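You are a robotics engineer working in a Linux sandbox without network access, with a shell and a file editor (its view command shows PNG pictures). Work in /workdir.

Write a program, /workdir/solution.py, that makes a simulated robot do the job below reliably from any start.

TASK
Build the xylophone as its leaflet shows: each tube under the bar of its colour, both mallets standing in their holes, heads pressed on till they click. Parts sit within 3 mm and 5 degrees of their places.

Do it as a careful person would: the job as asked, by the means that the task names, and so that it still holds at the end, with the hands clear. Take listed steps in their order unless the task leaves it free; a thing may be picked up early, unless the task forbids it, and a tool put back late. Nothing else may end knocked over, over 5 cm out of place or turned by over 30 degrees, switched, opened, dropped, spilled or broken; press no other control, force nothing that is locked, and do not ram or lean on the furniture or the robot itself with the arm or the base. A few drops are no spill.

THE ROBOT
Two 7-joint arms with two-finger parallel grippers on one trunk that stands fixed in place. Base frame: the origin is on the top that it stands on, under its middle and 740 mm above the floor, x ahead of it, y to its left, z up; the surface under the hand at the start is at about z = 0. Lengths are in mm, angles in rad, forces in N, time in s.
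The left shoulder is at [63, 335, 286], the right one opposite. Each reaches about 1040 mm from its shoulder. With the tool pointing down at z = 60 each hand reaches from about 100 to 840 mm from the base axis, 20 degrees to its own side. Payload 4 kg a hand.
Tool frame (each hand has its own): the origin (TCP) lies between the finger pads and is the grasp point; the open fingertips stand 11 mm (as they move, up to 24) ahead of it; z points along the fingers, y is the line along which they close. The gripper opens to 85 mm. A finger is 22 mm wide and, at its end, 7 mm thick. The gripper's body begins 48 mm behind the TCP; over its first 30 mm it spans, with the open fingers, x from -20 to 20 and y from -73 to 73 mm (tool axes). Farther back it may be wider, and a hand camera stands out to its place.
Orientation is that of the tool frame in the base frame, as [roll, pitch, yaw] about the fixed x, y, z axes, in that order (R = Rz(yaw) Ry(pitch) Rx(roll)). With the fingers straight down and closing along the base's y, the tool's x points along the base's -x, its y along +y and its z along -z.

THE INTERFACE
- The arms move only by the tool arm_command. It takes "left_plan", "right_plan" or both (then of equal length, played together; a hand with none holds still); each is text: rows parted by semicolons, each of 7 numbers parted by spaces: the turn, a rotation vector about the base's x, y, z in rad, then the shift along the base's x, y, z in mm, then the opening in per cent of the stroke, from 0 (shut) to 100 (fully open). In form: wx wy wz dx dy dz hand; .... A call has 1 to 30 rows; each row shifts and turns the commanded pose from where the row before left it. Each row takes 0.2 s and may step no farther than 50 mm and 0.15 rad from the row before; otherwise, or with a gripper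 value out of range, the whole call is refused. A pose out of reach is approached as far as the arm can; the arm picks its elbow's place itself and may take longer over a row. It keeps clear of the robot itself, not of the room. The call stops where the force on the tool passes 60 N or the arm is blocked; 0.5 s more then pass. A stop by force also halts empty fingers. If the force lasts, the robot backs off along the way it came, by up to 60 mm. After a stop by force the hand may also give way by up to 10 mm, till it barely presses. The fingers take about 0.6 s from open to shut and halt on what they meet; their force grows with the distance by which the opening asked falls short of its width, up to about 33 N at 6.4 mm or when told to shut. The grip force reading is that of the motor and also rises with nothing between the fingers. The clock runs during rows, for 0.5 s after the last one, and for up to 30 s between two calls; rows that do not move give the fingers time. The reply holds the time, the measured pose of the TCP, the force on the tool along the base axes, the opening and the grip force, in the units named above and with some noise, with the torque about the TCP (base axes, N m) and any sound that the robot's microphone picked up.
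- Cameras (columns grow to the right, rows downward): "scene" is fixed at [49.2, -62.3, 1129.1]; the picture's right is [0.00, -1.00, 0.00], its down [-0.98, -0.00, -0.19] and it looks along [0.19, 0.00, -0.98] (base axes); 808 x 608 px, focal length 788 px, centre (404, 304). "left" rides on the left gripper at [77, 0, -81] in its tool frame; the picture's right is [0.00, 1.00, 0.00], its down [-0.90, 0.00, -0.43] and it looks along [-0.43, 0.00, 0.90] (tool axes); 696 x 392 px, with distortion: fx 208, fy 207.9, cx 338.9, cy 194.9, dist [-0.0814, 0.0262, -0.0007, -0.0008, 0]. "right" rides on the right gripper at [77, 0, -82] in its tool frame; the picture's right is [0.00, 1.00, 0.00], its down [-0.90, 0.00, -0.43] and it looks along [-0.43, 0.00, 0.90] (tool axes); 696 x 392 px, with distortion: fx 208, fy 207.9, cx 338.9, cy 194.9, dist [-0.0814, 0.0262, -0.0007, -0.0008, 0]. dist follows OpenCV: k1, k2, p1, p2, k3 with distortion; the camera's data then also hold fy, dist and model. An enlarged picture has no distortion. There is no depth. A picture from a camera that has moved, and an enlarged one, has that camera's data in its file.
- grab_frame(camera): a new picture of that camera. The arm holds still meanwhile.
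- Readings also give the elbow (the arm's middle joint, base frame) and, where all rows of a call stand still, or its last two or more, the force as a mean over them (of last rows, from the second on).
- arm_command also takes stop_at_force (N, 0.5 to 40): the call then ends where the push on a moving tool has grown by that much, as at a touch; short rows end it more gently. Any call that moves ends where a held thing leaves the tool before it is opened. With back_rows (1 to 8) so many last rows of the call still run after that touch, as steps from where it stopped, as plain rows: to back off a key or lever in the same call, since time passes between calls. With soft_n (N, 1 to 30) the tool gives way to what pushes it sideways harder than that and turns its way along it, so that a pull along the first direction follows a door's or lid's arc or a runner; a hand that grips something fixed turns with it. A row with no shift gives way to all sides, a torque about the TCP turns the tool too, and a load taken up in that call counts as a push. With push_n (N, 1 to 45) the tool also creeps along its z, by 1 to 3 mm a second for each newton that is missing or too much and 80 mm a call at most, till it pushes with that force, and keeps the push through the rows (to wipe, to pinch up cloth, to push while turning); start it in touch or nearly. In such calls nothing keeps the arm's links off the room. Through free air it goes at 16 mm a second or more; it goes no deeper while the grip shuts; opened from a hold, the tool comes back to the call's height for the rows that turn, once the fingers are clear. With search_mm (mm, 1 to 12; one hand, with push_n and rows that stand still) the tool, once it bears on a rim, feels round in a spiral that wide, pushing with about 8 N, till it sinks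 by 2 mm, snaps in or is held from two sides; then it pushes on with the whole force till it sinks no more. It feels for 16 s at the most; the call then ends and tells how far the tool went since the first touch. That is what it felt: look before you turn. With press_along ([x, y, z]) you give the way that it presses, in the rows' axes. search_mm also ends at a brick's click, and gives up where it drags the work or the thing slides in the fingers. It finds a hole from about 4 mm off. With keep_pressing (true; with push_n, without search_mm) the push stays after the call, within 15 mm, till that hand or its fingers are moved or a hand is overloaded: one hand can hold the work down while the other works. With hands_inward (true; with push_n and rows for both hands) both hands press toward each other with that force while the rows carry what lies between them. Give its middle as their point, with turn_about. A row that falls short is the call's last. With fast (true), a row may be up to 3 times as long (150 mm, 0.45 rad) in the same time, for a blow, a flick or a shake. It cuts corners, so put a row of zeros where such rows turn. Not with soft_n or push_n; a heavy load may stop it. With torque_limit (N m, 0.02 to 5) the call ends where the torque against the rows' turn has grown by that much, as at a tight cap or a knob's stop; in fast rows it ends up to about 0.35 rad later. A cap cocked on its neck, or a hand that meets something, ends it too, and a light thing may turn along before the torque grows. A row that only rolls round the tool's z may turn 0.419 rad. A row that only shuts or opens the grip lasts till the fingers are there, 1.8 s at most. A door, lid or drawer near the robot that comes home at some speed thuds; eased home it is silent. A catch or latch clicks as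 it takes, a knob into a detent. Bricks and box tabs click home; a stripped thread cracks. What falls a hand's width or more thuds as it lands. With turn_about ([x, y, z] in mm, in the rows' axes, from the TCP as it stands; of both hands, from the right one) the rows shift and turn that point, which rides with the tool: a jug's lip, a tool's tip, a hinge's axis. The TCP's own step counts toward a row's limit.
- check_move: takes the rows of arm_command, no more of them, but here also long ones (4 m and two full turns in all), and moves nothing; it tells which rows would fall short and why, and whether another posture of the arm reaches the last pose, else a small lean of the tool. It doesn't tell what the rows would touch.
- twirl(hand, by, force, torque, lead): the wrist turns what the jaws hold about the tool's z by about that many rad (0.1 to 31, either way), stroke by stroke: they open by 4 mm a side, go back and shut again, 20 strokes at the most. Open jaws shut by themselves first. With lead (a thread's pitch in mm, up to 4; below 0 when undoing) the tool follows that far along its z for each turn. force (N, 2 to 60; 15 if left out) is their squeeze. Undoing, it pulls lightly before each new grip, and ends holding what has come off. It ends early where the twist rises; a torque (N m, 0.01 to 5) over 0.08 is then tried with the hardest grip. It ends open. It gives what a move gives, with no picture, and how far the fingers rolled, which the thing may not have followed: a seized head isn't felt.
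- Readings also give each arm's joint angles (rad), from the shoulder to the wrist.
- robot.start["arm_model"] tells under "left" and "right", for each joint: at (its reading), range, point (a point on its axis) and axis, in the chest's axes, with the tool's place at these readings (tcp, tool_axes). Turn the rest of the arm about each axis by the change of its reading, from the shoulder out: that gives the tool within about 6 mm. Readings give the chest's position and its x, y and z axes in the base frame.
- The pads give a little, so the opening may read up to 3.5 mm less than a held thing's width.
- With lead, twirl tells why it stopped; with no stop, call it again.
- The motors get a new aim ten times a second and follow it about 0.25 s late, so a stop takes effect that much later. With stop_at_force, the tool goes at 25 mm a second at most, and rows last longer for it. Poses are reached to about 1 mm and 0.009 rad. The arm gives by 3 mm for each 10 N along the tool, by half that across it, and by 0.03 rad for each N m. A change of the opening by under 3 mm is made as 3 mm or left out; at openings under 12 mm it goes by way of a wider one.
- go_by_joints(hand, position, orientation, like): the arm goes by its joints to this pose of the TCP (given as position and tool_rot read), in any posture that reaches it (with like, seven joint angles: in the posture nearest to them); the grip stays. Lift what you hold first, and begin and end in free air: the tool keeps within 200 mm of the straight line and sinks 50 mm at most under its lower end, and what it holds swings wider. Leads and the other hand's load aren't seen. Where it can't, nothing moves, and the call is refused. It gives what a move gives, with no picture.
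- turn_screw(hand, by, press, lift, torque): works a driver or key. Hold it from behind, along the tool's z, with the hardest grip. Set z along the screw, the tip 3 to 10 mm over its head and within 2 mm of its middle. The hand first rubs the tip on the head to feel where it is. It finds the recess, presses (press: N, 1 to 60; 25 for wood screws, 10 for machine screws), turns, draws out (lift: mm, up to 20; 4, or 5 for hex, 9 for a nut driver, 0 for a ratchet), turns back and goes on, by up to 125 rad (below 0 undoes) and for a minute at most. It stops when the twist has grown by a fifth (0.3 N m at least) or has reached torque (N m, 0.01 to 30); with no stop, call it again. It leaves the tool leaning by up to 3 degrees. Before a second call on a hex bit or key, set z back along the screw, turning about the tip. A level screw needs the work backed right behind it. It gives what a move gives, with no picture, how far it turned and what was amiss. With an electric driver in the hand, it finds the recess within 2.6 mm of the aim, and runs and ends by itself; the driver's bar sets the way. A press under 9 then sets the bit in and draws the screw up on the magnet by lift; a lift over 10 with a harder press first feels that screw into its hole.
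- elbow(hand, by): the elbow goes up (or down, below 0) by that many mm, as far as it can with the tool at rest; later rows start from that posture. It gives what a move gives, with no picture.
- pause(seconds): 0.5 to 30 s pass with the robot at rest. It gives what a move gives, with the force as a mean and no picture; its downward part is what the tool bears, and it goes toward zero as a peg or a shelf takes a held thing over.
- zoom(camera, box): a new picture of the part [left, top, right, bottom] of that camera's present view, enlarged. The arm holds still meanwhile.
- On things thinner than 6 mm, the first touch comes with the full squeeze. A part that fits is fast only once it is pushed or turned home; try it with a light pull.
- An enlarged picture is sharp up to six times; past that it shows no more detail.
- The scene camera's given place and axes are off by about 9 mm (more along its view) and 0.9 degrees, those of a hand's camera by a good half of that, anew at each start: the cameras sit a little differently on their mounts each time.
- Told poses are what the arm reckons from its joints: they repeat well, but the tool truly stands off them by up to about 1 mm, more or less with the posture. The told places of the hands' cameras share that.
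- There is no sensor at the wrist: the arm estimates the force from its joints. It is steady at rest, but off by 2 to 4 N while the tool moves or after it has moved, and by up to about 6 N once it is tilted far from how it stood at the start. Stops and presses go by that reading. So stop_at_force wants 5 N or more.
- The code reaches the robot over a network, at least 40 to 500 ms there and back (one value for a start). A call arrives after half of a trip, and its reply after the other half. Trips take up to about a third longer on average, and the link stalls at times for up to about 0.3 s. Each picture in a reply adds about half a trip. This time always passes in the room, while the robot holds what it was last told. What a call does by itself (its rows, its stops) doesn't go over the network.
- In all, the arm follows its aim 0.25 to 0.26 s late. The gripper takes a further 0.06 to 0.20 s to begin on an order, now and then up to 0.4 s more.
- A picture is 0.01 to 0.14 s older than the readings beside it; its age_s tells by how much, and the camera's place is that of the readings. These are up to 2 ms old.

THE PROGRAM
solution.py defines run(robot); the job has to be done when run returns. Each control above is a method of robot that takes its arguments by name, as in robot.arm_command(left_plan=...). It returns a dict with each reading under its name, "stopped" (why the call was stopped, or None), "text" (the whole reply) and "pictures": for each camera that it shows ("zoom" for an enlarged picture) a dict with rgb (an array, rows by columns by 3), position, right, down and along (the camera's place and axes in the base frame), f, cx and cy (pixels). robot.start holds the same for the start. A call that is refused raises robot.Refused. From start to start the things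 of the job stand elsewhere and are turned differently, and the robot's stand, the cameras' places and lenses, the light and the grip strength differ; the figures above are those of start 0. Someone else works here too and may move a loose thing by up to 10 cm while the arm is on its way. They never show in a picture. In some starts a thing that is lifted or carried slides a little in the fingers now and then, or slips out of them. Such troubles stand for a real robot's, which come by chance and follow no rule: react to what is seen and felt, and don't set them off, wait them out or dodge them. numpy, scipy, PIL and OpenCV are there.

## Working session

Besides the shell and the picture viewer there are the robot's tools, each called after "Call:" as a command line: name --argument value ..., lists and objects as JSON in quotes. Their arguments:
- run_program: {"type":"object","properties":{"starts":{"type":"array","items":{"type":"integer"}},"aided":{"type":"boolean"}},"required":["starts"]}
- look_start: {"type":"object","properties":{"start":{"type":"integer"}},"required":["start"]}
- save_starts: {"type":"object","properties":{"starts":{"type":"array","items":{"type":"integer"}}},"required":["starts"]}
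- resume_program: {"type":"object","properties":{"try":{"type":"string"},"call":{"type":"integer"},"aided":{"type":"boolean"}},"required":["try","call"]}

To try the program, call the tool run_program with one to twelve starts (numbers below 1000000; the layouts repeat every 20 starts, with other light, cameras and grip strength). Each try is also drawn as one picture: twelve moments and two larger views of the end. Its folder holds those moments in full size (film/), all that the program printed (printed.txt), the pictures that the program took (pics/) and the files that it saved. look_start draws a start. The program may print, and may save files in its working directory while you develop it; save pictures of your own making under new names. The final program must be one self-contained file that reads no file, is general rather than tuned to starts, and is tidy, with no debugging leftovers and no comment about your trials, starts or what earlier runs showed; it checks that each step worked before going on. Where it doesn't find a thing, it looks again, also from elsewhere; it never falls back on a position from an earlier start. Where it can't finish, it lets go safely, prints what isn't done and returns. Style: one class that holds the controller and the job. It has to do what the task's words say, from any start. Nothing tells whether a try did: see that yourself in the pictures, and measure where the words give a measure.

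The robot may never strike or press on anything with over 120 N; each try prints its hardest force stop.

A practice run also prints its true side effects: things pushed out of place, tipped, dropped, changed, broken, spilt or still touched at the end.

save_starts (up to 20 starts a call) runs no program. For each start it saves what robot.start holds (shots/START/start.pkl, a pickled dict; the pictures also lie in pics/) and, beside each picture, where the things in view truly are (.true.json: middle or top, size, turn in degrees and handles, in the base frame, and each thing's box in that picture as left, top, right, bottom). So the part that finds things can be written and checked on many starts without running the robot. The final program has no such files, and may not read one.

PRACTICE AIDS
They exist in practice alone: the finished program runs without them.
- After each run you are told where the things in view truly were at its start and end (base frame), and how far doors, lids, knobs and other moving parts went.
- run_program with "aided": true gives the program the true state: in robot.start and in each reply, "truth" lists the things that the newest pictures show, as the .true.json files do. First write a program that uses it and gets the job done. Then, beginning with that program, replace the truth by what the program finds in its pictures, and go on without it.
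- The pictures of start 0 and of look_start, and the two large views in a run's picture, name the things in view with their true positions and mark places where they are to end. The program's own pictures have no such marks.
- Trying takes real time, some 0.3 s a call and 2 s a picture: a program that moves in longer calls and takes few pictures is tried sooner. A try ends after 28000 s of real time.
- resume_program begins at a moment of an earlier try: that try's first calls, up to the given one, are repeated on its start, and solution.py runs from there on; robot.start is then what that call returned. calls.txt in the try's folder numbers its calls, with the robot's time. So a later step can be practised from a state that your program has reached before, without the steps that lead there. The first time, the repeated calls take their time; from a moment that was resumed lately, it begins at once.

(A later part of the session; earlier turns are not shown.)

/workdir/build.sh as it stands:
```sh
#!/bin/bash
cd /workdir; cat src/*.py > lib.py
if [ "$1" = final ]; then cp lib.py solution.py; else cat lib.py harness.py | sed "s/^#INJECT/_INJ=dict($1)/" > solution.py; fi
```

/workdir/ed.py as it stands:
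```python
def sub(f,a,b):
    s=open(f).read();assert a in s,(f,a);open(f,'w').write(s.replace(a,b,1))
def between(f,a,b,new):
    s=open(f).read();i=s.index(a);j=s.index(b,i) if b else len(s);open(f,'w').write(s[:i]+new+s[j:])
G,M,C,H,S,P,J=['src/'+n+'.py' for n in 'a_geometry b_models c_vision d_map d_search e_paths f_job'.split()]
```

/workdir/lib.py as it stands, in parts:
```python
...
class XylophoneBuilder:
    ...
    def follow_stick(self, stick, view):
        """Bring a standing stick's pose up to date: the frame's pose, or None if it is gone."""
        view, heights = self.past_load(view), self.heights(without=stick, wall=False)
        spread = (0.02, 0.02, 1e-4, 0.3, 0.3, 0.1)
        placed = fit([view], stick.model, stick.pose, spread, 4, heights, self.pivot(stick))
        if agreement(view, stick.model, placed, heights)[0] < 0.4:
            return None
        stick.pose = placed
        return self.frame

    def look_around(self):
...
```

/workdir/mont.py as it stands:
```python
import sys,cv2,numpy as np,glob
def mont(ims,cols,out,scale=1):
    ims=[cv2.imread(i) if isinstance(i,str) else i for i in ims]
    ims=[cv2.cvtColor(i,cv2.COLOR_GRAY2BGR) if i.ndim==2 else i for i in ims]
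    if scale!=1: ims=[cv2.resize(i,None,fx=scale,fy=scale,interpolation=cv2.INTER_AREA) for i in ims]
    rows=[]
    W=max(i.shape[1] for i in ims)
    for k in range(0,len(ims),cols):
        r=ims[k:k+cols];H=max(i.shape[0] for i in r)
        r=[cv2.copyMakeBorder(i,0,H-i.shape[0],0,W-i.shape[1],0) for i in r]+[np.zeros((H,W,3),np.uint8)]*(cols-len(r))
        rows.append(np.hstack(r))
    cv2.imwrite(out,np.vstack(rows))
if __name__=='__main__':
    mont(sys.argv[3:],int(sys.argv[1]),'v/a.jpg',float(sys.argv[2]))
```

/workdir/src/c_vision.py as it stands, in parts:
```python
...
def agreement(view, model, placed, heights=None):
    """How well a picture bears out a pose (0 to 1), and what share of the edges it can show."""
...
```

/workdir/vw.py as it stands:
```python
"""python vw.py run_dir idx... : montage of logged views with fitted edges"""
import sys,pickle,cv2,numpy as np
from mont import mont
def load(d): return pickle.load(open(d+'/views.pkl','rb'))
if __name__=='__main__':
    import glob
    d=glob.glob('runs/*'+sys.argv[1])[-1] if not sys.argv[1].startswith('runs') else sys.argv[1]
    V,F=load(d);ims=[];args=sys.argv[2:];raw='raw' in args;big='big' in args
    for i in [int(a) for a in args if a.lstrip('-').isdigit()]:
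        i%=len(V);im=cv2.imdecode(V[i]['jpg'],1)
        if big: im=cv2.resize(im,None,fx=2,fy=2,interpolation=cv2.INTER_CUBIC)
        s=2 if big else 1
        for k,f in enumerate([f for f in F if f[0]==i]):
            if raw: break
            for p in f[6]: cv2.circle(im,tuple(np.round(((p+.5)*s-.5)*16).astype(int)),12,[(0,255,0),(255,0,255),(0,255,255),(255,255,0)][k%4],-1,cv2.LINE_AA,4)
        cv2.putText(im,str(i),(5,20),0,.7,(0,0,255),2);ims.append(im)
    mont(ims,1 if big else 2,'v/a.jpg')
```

View /workdir/v/a.jpg

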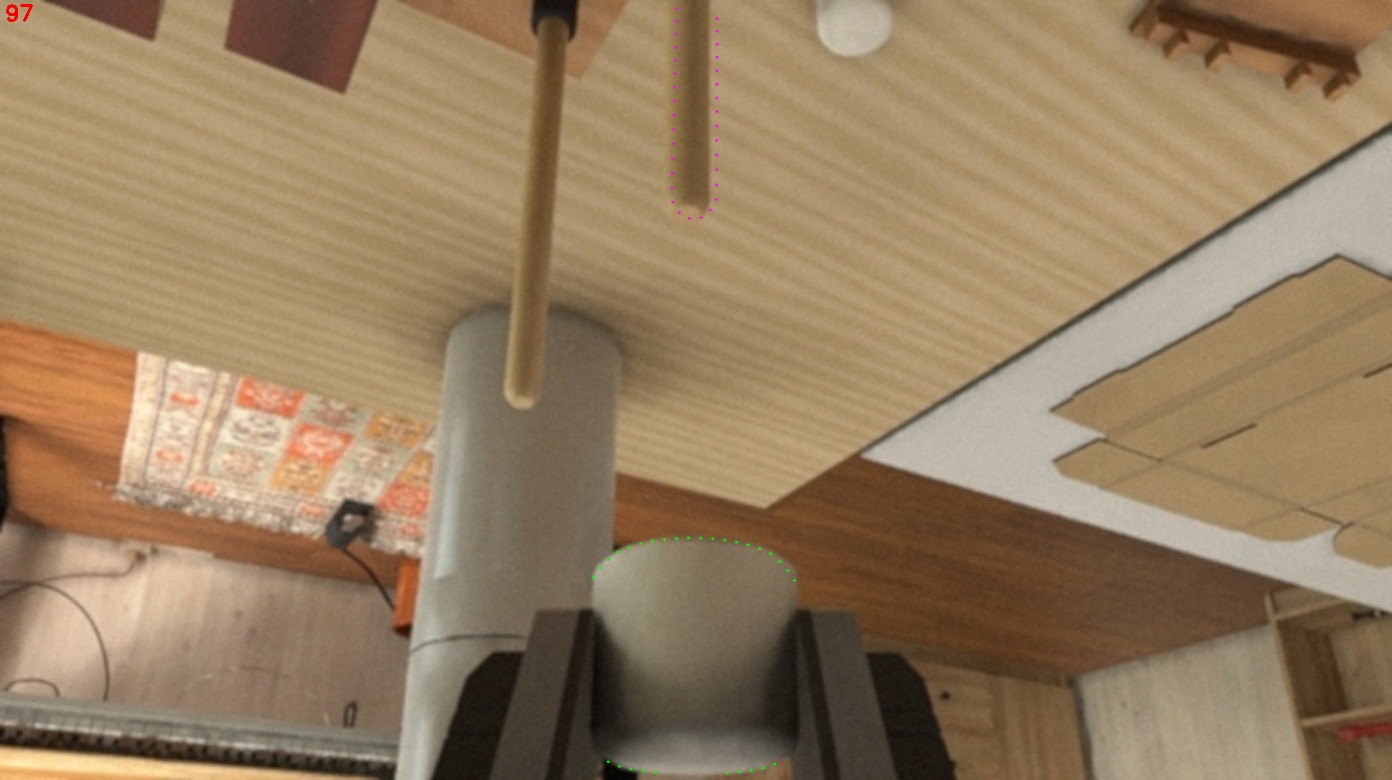

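```bash
cd /workdir && sed -n 825,900p runs/036_start329/log.txt | cut -c1-170; grep -B3 -A3 -E "fit follow_stick.*agree 0.0[02]" runs/03[0-6]*/log.txt | cut -c1-190 | head -50
```

```text
 709.6    #388 arm r 30  [383.5, -146.1, 305.8] F [0.2, 0.1, 1.0] gap 24.8 E701 q 0.4 0.2 -0.1 1.7 0.0 1.3 -1.8 
 717.5    #389 arm r 3  [384.7, -147.7, 305.6] F [-0.9, -0.5, 0.6] gap 24.8 E701 q 0.4 0.2 -0.1 1.7 0.0 1.3 -1.9 
 718.9      TRUE mallet head [385.0, -151.0, 285.0] -131.0 40
 718.9   > find_frame [view98,view99,view100]
 718.9    fit place_frame frame view100 at [ 378.4 -110.    -0. ] d [-0.     0.    -0.002] [ 0.   0.2 -0. ] agree 0.91 0.41
 718.9   < find_frame True
 718.9  > insert first head
 718.9   > travel <420.0 -219.4 285.9|30 39>
 718.9    #392 arm r 6  [389.2, -163.7, 296.7] F [0.9, -0.9, 2.1] gap 24.8 E692 q 0.4 0.3 -0.1 1.6 0.0 1.4 -1.5 
 725.5    #393 arm r 7  [398.5, -185.5, 287.2] F [-0.5, -1.1, 1.8] gap 24.8 E668 q 0.3 0.4 -0.3 1.4 0.1 1.6 -1.0 
 727.8    #394 arm r 7  [410.6, -205.9, 284.8] F [-1.3, -0.9, 1.2] gap 24.8 E631 q 0.2 0.6 -0.4 1.3 0.2 1.9 -0.4 
 730.0    #395 arm r 6  [419.6, -219.6, 286.1] F [1.2, -2.1, 1.0] gap 24.8 E599 q 0.2 0.7 -0.4 1.1 0.3 2.0 -0.1 
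 732.1      TRUE mallet head [410.0, -225.0, 268.0] -14.0 0
 732.1   fit slides head view101 at [ 410.3 -225.3  256.2] d [0.001 0.    0.   ] [ 0. -0. -0.] agree 1.00 0.44
 732.1   fit follow_stick stick view101 at [ 410.6 -224.9   31. ] d [0.002 0.    0.   ] [-0.  0. -0.] agree 0.66 0.19
 732.1   #397 arm r 3  [419.4, -219.5, 261.0] F [-0.4, -2.9, 2.7] gap 24.8 E593 q 0.2 0.8 -0.4 1.2 0.3 2.0 -0.1 
 734.3      TRUE mallet head [410.0, -225.0, 243.0] -14.0 0
 734.3   fit slides head view102 at [ 410.1 -225.2  231.1] d [-0. -0.  0.] [-0.  0. -0.] agree 0.82 0.40
 734.3   fit slides head view102 at [ 411.2 -224.8  229.5] d [-0.001 -0.001 -0.   ] [-0.9 -0.7  0.3] agree 0.54 0.55
 734.3   fit follow_stick stick view102 at [ 410.6 -224.9   31. ] d [-0.002  0.002  0.   ] [-0. -0. -0.] agree 0.57 0.14
 734.3   > enter first head <420.3 -219.5 230.9|30 39> 0
 734.3    #399 arm r 3  [420.0, -219.0, 234.9] F [0.5, -2.0, 1.6] gap 24.8 E586 q 0.2 0.8 -0.4 1.2 0.3 1.9 -0.1 
 736.4    #400 arm r 6 {'stop_at_force': 8.0} [420.5, -219.4, 226.1] F [0.8, -2.2, 6.1] gap 24.8 E582 q 0.2 0.8 -0.4 1.2 0.3 1.9 -0.1 
 738.5   < enter True
 738.5   > press <420.0 -219.4 217.4|30 39>
 738.5    #401 arm r 2  [420.5, -219.4, 226.5] F [-0.3, -1.3, 4.0] gap 24.8 E583 q 0.2 0.8 -0.4 1.2 0.3 1.9 -0.1 
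 739.8    #402 arm r 6 {'stop_at_force': 12} [420.6, -219.8, 221.5] F [-0.8, -0.6, 3.2] gap 24.8 E580 q 0.1 0.8 -0.4 1.2 0.3 1.9 -0.1 stopped in row 6 (right hand): 
 742.4    #403 arm r 4 {'stop_at_force': 17} [420.3, -218.6, 217.4] F [-1.8, -2.1, 9.6] gap 24.8 E579 q 0.2 0.8 -0.4 1.2 0.3 1.9 -0.1 heard: snap
 742.4    keys {'stopped': None, 'clock': 744.1, 'heard': 'snap', 'pictures': {}}
 744.1    #404 arm r 1 {'stop_at_force': 12} [419.9, -218.8, 217.1] F [-1.9, -1.1, 13.4] gap 24.8 E579 q 0.2 0.8 -0.4 1.3 0.3 1.9 -0.1 
 745.2   < press True
 745.2   > finish_mallet first head <420.0 -219.4 217.4|30 39>
 745.2    #405 arm r 2  [419.2, -219.0, 217.3] F [-1.3, -0.7, 6.0] gap 24.8 E580 q 0.1 0.8 -0.4 1.3 0.3 1.8 -0.1 
 746.5    #406 arm r 2  [419.2, -219.2, 217.3] F [-1.4, -0.7, 5.8] gap 24.8 E580 q 0.1 0.8 -0.4 1.3 0.3 1.8 -0.1 
 747.8    #407 arm r 2  [419.6, -218.8, 217.3] F [-1.4, -1.3, 5.2] gap 24.8 E579 q 0.2 0.8 -0.4 1.3 0.3 1.9 -0.1 
 749.0    #408 arm r 2  [419.6, -218.8, 217.3] F [-1.3, -1.3, 5.2] gap 24.8 E579 q 0.2 0.8 -0.4 1.3 0.3 1.8 -0.1 
 750.3    > let_go 37.00
 750.3     #409 arm r 1  [419.8, -218.8, 217.5] F [-1.3, -1.3, 0.2] gap 36.8 E579 q 0.2 0.8 -0.4 1.3 0.3 1.9 -0.1 
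 752.0     #410 arm r 4  [419.3, -219.6, 240.9] F [0.5, -1.0, 2.9] gap 36.8 E588 q 0.2 0.8 -0.4 1.2 0.3 1.9 -0.1 
 753.7     #411 arm r 4  [419.2, -219.7, 310.0] F [-0.6, -2.0, 1.7] gap 36.8 E613 q 0.3 0.7 -0.1 1.1 0.1 2.1 0.1 
 755.8       TRUE mallet stick [411.0, -224.0, 116.0] 139.0 0
 755.8       TRUE mallet head [411.0, -224.0, 199.0] -14.0 0
 755.8    fit follow_frame frame view103 at [ 378.  -109.4    0.1] d [-0. -0. -0.] [-0.4  0.6  0.1] agree 0.91 0.07
 755.8    > sits first head [view103]
 755.8     fit sits head view103 at [ 411.4 -223.7  188.5] d [-0.009  0.006  0.   ] [0.8 1.2 1. ] agree 0.85 1.00
 755.8    < sits True
 755.8  > choose [second head]
 755.8   > plan second head
 755.8   < plan {hand=right take={tool=<332.2 -330.4 32.8|0 11> width=25.00 gap=45.00 room=0.00 cost=0.06} leave={tool=<349.6 -224.2 220.2|15 12> goal=<346.6 -225.0 187.5
 755.8  < choose second head
 755.8  > take second head
 755.8   > plan second head
 755.8   < plan {hand=right take={tool=<332.2 -330.4 32.8|0 11> width=25.00 gap=45.00 room=0.00 cost=0.06} leave={tool=<349.6 -224.2 220.2|15 12> goal=<346.6 -225.0 187.5
 755.8   > travel <332.2 -330.4 152.8|0 11>
 755.8    #414 arm r 4  [392.0, -253.2, 260.0] F [-1.5, -0.6, 4.1] gap 84.7 E649 q 0.2 0.5 -0.1 1.5 0.1 1.7 0.0 
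 760.4    #415 arm r 4  [355.7, -300.1, 219.1] F [-1.7, -1.1, 1.5] gap 84.7 E684 q 0.1 0.3 -0.0 1.8 0.1 1.3 -0.0 
 762.1    #416 arm r 5  [332.0, -330.5, 152.7] F [-0.1, 0.1, 2.5] gap 84.7 E687 q 0.0 0.3 0.0 2.1 0.0 1.0 0.0 
 764.0   > find_parts [view104]
 764.0   < find_parts [second head]
 764.0   #418 arm r 6  [334.2, -332.7, 62.8] F [-0.1, -0.9, 1.8] gap 44.8 E652 q -0.0 0.5 0.0 2.2 -0.0 0.6 0.0 
 766.8   fit confirm head view105 at [ 331.9 -333.1    0.5] d [-0.     0.     0.002] [ 0.7 -0.6  0.5] agree 0.84 1.00
 766.8   #420 arm r 8 {'stop_at_force': 8.0} [335.0, -333.2, 32.5] F [-2.4, -1.2, 2.3] gap 44.8 E633 q -0.0 0.6 0.0 2.2 -0.0 0.5 0.0 
 769.9   fit confirm head view106 at [ 332.5 -333.1    0.5] d [0.    0.    0.003] [0.6 0.  0.5] agree 0.86 1.00
 769.9   #422 arm r 1  [335.1, -333.2, 32.6] F [-1.5, -0.6, 1.5] gap 24.8 E633 q -0.0 0.6 0.0 2.2 -0.0 0.5 0.0 
 772.6   #423 arm r 4  [334.9, -333.3, 72.6] F [0.2, -0.5, 1.1] gap 24.8 E657 q -0.0 0.5 0.0 2.2 -0.0 0.7 0.0 
 774.2   > draw_out
 774.2  < take {hand=right take={tool=<334.3 -332.5 32.7|0 12> width=25.00 gap=45.00 room=0.00 cost=0.06} leave={tool=<349.6 -224.2 220.2|15 12> goal=<346.6 -225.0 187.5|
 774.2  > insert second head
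 774.2   > travel <349.2 -224.4 288.6|14 11>
 774.2    #425 arm r 11  [348.7, -224.2, 288.2] F [-0.8, -1.5, 2.6] gap 24.8 E699 q 0.2 0.2 -0.1 1.7 0.0 1.4 -0.1 
 777.9      TRUE mallet head [345.0, -225.0, 267.0] 132.0 0
 777.9   fit slides head view107 at [ 346.2 -225.4  255.6] d [ 0.  0. -0.] [ 0.1 -0.3  0. ] agree 0.65 0.50
 777.9   fit slides head view107 at [ 346.1 -225.4  256.4] d [-0. -0. -0.] [-0.  -0.4  0.8] agree 0.74 0.44
 777.9   fit slides head view107 at [ 346.7 -225.3  257. ] d [-0.  0. -0.] [-2.2 -1.   2. ] agree 0.75 0.43
 777.9   fit slides head view107 at [ 345.5 -225.6  255.9] d [ 0. -0.  0.] [ 2.3  0.2 -0.3] agree 0.74 0.45
 777.9   fit follow_stick stick view107 at [ 346.6 -225.    31. ] d [-0.002 -0.001  0.   ] [-0.  0.  0.] agree 0.89 0.43
runs/031_start300/log.txt- 768.0   fit slides head view135 at [ 346.1 -225.   256.1] d [-0.001 -0.     0.   ] [-0.2 -0.9  0.3] agree 1.00 0.74
runs/031_start300/log.txt- 768.0   fit slides head view135 at [ 346.2 -226.   255.4] d [-0.001 -0.001  0.   ] [-0.1 -1.9  2.7] agree 1.00 0.72
runs/031_start300/log.txt- 768.0   fit slides head view135 at [ 346.  -224.3  256.7] d [0. 0. 0.] [-0.3 -0.1 -2.1] agree 0.96 0.74
runs/031_start300/log.txt: 768.0   fit follow_stick stick view135 at [ 346.8 -224.8   31. ] d [0. 0. 0.] [0. 0. 0.] agree 0.00 0.00
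runs/031_start300/log.txt- 768.0   !! insert RuntimeError('the frame is not where it was')
runs/031_start300/log.txt- 768.0  > look_for_frame
runs/031_start300/log.txt- 768.0   > travel <403.3 -82.8 305.1|35 0>
--
runs/031_start300/log.txt- 801.2   fit slides head view139 at [ 347.1 -225.9  255.3] d [0. 0. 0.] [ 0.2 -1.  -0.1] agree 1.00 0.76
runs/031_start300/log.txt- 801.2   fit slides head view139 at [ 347.2 -226.6  254.8] d [-0.    -0.001  0.   ] [ 0.3 -1.8  2.3] agree 1.00 0.76
runs/031_start300/log.txt- 801.2   fit slides head view139 at [ 347.  -225.1  255.9] d [ 0.001  0.    -0.   ] [ 0.1 -0.2 -2.5] agree 0.97 0.77
runs/031_start300/log.txt: 801.2   fit follow_stick stick view139 at [ 346.5 -224.7   31. ] d [0. 0. 0.] [0. 0. 0.] agree 0.00 0.00
runs/031_start300/log.txt- 801.2   !! insert RuntimeError('the second stick is not seen standing')
runs/031_start300/log.txt- 801.2  > set_aside second head
runs/031_start300/log.txt- 801.2   > travel <242.9 122.4 76.0|89 15>
--
runs/031_start305/log.txt-1322.8   fit slides head view159 at [ 408.9 -125.6  255.8] d [-0.001 -0.001 -0.   ] [ 0.3 -0.7  0.1] agree 0.99 0.77
runs/031_start305/log.txt-1322.8   fit slides head view159 at [ 409.1 -126.4  255.1] d [-0.001 -0.002 -0.   ] [ 0.5 -1.5  2.5] agree 0.98 0.75
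runs/031_start305/log.txt-1322.8   fit slides head view159 at [ 408.7 -124.5  256.5] d [-0.001 -0.    -0.   ] [ 0.1  0.4 -2.2] agree 0.99 0.79
runs/031_start305/log.txt:1322.8   fit follow_stick stick view159 at [ 408.9 -124.6   31. ] d [0. 0. 0.] [0. 0. 0.] agree 0.00 0.00
runs/031_start305/log.txt-1322.8   !! insert RuntimeError('the frame is not where it was')
runs/031_start305/log.txt-1322.8  > look_for_frame
runs/031_start305/log.txt-1322.8   > travel <403.2 15.6 306.8|45 0>
--
runs/031_start305/log.txt-1364.4   fit slides head view163 at [ 410.4 -125.5  255.3] d [-0.    -0.001 -0.   ] [ 0.1 -0.7  0.1] agree 0.99 0.76
runs/031_start305/log.txt-1364.4   fit slides head view163 at [ 410.6 -126.2  254.8] d [-0.001 -0.001  0.   ] [ 0.3 -1.4  2.5] agree 0.99 0.75
runs/031_start305/log.txt-1364.4   fit slides head view163 at [ 410.3 -124.5  256. ] d [-0.001  0.     0.   ] [-0.1  0.3 -2.3] agree 0.99 0.78
runs/031_start305/log.txt:1364.4   fit follow_stick stick view163 at [ 410.1 -124.7   31. ] d [0. 0. 0.] [0. 0. 0.] agree 0.00 0.00
runs/031_start305/log.txt-1364.4   !! insert RuntimeError('the first stick is not seen standing')
runs/031_start305/log.txt-1364.4  > set_aside first head
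runs/031_start305/log.txt-1364.4   > travel <449.7 -245.2 76.7|0 15>
--
runs/031_start306/log.txt- 728.2   fit slides head view110 at [ 332.9 -269.6  256.8] d [-0. -0. -0.] [ 0.4 -0.1  0.7] agree 0.50 0.46
runs/031_start306/log.txt- 728.2   fit slides head view110 at [ 332.7 -269.2  257.4] d [-0.001 -0.001 -0.   ] [ 2.  -2.1  1.2] agree 0.50 0.44
runs/031_start306/log.txt- 728.2   fit slides head view110 at [ 333.2 -269.9  256.1] d [0.001 0.    0.   ] [-1.1  1.9  0.1] agree 0.50 0.47
runs/031_start306/log.txt: 728.2   fit follow_stick stick view110 at [ 332.5 -269.6   31. ] d [ 0.    -0.001 -0.   ] [ 0.  0. -0.] agree 0.02 0.63
runs/031_start306/log.txt- 728.2   !! insert RuntimeError('the frame is not where it was')
runs/031_start306/log.txt- 728.2  > look_for_frame
runs/031_start306/log.txt- 728.2   > travel <402.6 -145.2 300.1|29 0>
```

```bash
cd /workdir && grep -n -E "^ *[0-9.]+ +(>|!!|INJECT|<) " runs/031_start300/log.txt | grep -v "travel\|plan\|choose" | tail -50 | cut -c1-200; tail -5 runs/031_start300/printed.txt; python vw.py 031_start300 135 139
```

```text
1069: 768.0  > look_for_frame
1083: 790.5   > find_frame [view136,view137,view138]
1085: 790.5   < find_frame True
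1086: 790.5  > insert second head
1098: 801.2   !! insert RuntimeError('the second stick is not seen standing')
1099: 801.2  > set_aside second head
1108: 816.3   > let_go 37.00
1112: 820.4  > look_for second stick
1121: 836.8   > sits second stick [view140]
1123: 836.8   < sits True
1124: 836.8  > look_for second head
1132: 858.7   > sits second head [view143]
1134: 858.7   < sits False
1135: 858.7   > sits second head [view144]
1137: 858.7   < sits False
1138: 858.7   > sits second head [view145]
1140: 858.7   < sits False
1141: 858.7   > sits second head [view143,view144,view145]
1143: 858.7   < sits False
1144: 858.7   > find_parts [view143,view144,view145]
1145: 858.7   < find_parts [second head]
1162: 885.4  > take second head
1168: 899.8   > find_parts [view151]
1169: 899.8   < find_parts []
1177: 907.0   > draw_out
1178: 907.0  < take {hand=right take={tool=<246.8 105.8 28.9|89 35> width=25.00 gap=45.00 room=0.50 cost=0.69} leave={tool=<350.8 -208.8 214.0|75 55> goal=<346.5 -224.7 187.5|0 57> drop=0 cost=0.52} c
1179: 907.0  > insert second head
1196: 914.4   > enter second head <350.7 -208.3 227.7|75 54> 0
1199: 917.6   < enter True
1200: 917.6   > press <350.4 -208.8 214.2|75 54>
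1205: 922.9   < press True
1206: 922.9   > finish_mallet second head <350.4 -208.8 214.2|75 54>
1209: 924.6    > let_go 37.00
1216: 928.3    > sits second head [view156]
1218: 928.3    < sits True
1219: 928.3  > review
1228: 946.0   > sits blue bar [view157]
1230: 946.0   < sits True
1231: 946.0   > sits green bar [view157]
1233: 946.0   < sits True
1234: 946.0   > sits yellow bar [view157]
1236: 946.0   < sits True
1237: 946.0   > sits orange bar [view157]
1239: 946.0   < sits True
1240: 946.0   > sits red bar [view157]
1242: 946.0   < sits True
1243: 946.0   > sits first head [view157]
1245: 946.0   < sits True
1246: 946.0   > sits second head [view157]
1248: 946.0   < sits True
Setback: the yellow bar slipped out.
Setback: the second head slipped out.
Setback: the frame is not where it was.
Setback: the second stick is not seen standing.
The xylophone is built.
```

View /workdir/v/a.jpg

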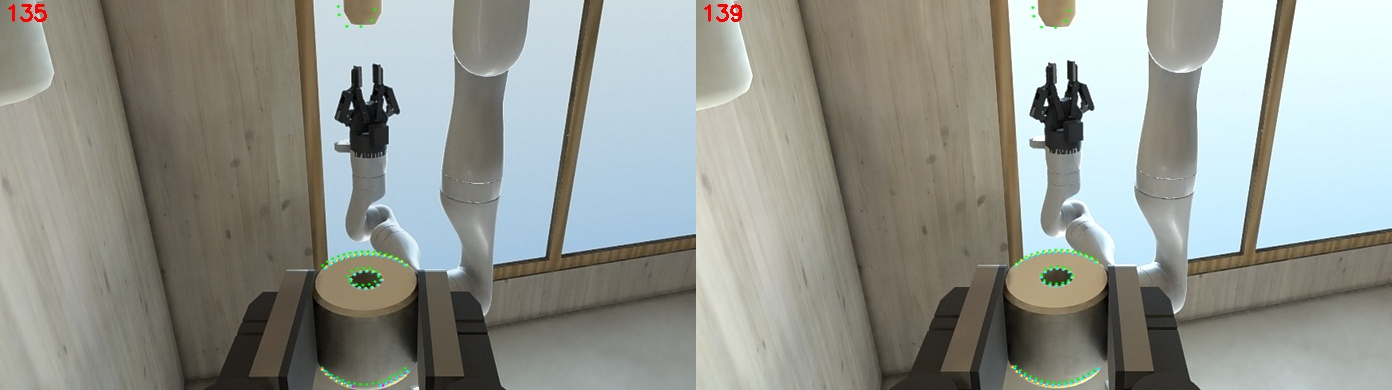

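```bash
cd /workdir && grep -n "^def agreement" -A16 src/c_vision.py; cat > p6.py <<'EOF'
from ed import *
sub(J, """        if agreement(view, stick.model, placed, heights)[0] < 0.4:
            return None
        stick.pose = placed
        return self.frame
""", """        score, share = agreement(view, stick.model, placed, heights)
        if score > 0.4:
            stick.pose = placed
        return None if score < 0.25 and share > 0.05 else self.frame
""")
EOF
python p6.py && ./build.sh && python lint.py; awk 'length>100' lib.py; sed -n 824,960p src/f_job.py
```

```text
234:def agreement(view, model, placed, heights=None):
235-    """How well a picture bears out a pose (0 to 1), and what share of the edges it can show."""
236-    edges = contour(view, model, placed, heights)
237-    if len(edges.points) < 12:
238-        return 0.0, 0.0
239-    depth = max(2.5, 1.2 * view.focal / np.linalg.norm(placed[:3, 3] - view.camera[:3, 3]))
240-    inside, outside = colour_profiles(view, edges, (-depth, depth)).T
241-    gap, strength = find_edges(view, edges, depth + 1)
242-    sharp = strength * (np.abs(gap) < 0.7 * depth)
243-    step = np.clip((inside - outside) / 0.45, -1, 1)
244-    scores = np.where(edges.colours == "", sharp, 0.6 * step + 0.4 * sharp * (step > -0.2))
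245-    score, dot = np.average(scores, weights=edges.weights), edges.loops == 1
246-    if model.kind == "bar" and dot.sum() > 8:
247-        score = min(score, 0.15 + 2 * scores[dot].mean())
248-    return float(score), edges.share
unused top {'run'}
unused methods {'__init__'}
undefined self set() unused self set() clash set()
unused local supposing {'self'}
[]

    def enter(self, part, mouth, drop):
        """Lower the held part from over its seat's mouth; False if it does not go in."""
        def depth():
            return mouth[2, 3] - self.tool()[2, 3]

        self.settle(raised(mouth, 4))
        self.feel(raised(mouth, -7), stride=2)
        if depth() < part.model.entry or part.base:
            return depth() > part.model.entry
        way = part.depth - drop - 0.5
        self.feel(raised(self.aims[self.hand], depth() - way), force=1.5 * GUARD)
        if depth() < 0.6 * way or part not in self.bars:
            return depth() > 0.6 * way
        grip = self.held.pose
        self.measure_grip(self.photo(placed_solids(part.model, self.tool() @ inverse(grip))[0]))
        return alike(grip, self.held.pose, 6, 0.05)

    def press(self, home):
        """Push down, ever harder until it clicks and then right home; False if nothing is met."""
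        self.clicked = False
        self.settle(at_height(home, self.tool()[2, 3]))
        for force in PRESSES:
            unhindered = self.feel(raised(home, 2 - GIVE * force), stride=2, force=force)
            if self.clicked:
                self.feel(raised(home, -GIVE * PRESSES[0]), stride=2, force=PRESSES[0])
                return True
        return not unhindered

    def press_from_above(self, head, home):
        """Press on a head with the shut fingertips, as the grip was too weak to make it click."""
        edge = PAD_HALF_WIDTH * np.round(np.clip(10 * home[2, 0], -1, 1))
        top = apply(self.seat(head), HEAD_HEIGHT * UP)
        tool = pose(top - apply(home, (-edge, 0, finger_tip(0)))) @ home
        self.set_opening(0)
        self.move(raised(tool, 50), raised(tool, 12), stride=20)
        self.press(raised(tool, -2))
        self.let_go(head.model.width + 12)

    def finish_mallet(self, head, home):
        """Let go of a head on its stick, see that it has clicked, and set the mallet straight."""
        self.held, head.pose, head.last_seen = None, None, self.seat(head)[:3, 3]
        gap = head.model.width + 12
        home = at_height(home, self.tool()[2, 3] + 0.5)
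        self.settle(home)
        self.let_go(gap)
        if not self.clicked:
            self.press_from_above(head, home)
        for _ in range(3):
            self.check_seat(head)
            lean = (head.pose - self.seat(head))[:3, 3] * (1, 1, 0)
            if np.linalg.norm(lean) < LEAN:
                return
            self.move(raised(pose(lean) @ home, 60))
            self.feel(pose(lean) @ home, stride=10)
            self.set_opening(0)
            home = pose(-0.3 * lean) @ home
            self.settle(home)
            self.let_go(gap)

    def insert(self, part, wary=True):
        """Carry the held part to its seat, lower it in, let go and check that it sits."""
        for _ in range(2):
            grip = self.held.pose
            leave = self.carry(part, [self.seat(part)], part.depth + 55)
            mouth, home = self.aim(part, leave.spin, wary)
            if alike(grip, self.held.pose, 2.5, 0.04):
                break
        for along, aside in PECKS:
            self.move(raised(mouth, 30 if part.base else 18), stride=20)
            mouth, home = self.aim(part, leave.spin, wary)
            sideways = unit(mouth[:3, 1] * (1, 1, 0))
            offset = pose(along * np.cross(sideways, UP) + aside * sideways)
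            if self.enter(part, offset @ mouth, leave.drop) and (not part.base or self.press(home)):
                break
            self.move(at_height(self.tool(), mouth[2, 3] + 8), stride=10)
        else:
            self.frame_moved = wary
            raise RuntimeError(f"the {part.name} does not go in")
        if part.base:
            self.finish_mallet(part, home)
        else:
            self.let_go(part.model.width + 6)
            self.check_seat(part)

    def check_seat(self, part):
        """Look at a part that has just been let go in its seat."""
        part.pose, part.last_seen = self.seat(part), self.seat(part)[:3, 3]
        view = self.photo(np.vstack([circle(70, middle_of(part.model, part.pose)),
                                     *placed_solids(part.model, part.pose)]))
        self.follow_frame(view)
        part.pose, part.seated = None, False
        if not self.sits(part, [view]):
            raise RuntimeError(f"the {part.name} does not sit")

    def set_aside(self, part, places=None):
        """Set the held part down at one of these places, or wherever there is room."""
        leave = self.carry(part, places or self.goals_aside(part), 45)
        self.feel(raised(leave.tool, 20), raised(leave.tool, -3))
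        part.pose = leave.goal if at_rest(part.model, leave.goal) else None
        part.last_seen = middle_of(part.model, leave.goal)
        self.let_go(self.held.width + 12)

    def put_down(self):
        """Lower what the hand still holds until it rests, and let go."""
        self.feel(at_height(self.tool(), 0))
        self.let_go(STROKE)

    def make_room(self, waiting):
        """Draw a bar that is wedged in out into the open, under two fingertips."""
        near = [self.neighbours(middle_of(part.model, part.pose), 80) for part in waiting]
        plan = next(filter(None, map(self.plan_drag, chain(waiting, *near))), None)
        if not plan:
            self.part.pose = None
            raise RuntimeError(f"there is no grip on the {self.part.name}")
        bar = self.part = plan.part
        bar.setbacks += 1
        self.use(plan.hand)
        self.trying, self.openings[self.hand] = plan, SPREAD
        self.travel(raised(plan.tool, OVERVIEW))
        self.move(raised(plan.tool, 30), stride=30)
        press = inverse(bar.pose) @ plan.tool
        self.confirm(bar)
        self.feel(raised(bar.pose @ press, 10), raised(bar.pose @ press, -6), stride=3)
        self.play([pose(plan.shift) @ self.tool()], stride=6, push_n=GUARD, press_along=[0, 0, -1])
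        bar.pose, bar.last_seen = None, middle_of(bar.model, bar.pose) + plan.shift
        self.let_go(SPREAD)

    # ------------------------------------------------------------ the whole

    def unfold(self):
        """Bring both arms from their starting postures to the sides."""
        for hand in HANDS:
            self.hand = hand
            x, y, _ = position = self.reading("position")
            self.move(pose((min(x, 420), y, 410) - position) @ self.tool())
        for hand in HANDS:
```

```bash
cd /workdir && ./build.sh final && rm -rf old/src_037 && cp -r src old/src_037 && cmp lib.py solution.py && wc -l solution.py && grep -n "truth\|open(\|pickle\|import " solution.py
```

```text
2144 solution.py
10:from functools import lru_cache
11:from itertools import chain, product
12:from types import SimpleNamespace as Record
14:import cv2
15:import numpy as np
16:from scipy.linalg import block_diag
17:from scipy.ndimage import map_coordinates, maximum_filter1d, uniform_filter
18:from scipy.optimize import least_squares
19:from scipy.spatial import ConvexHull
20:from scipy.spatial.transform import Rotation
```

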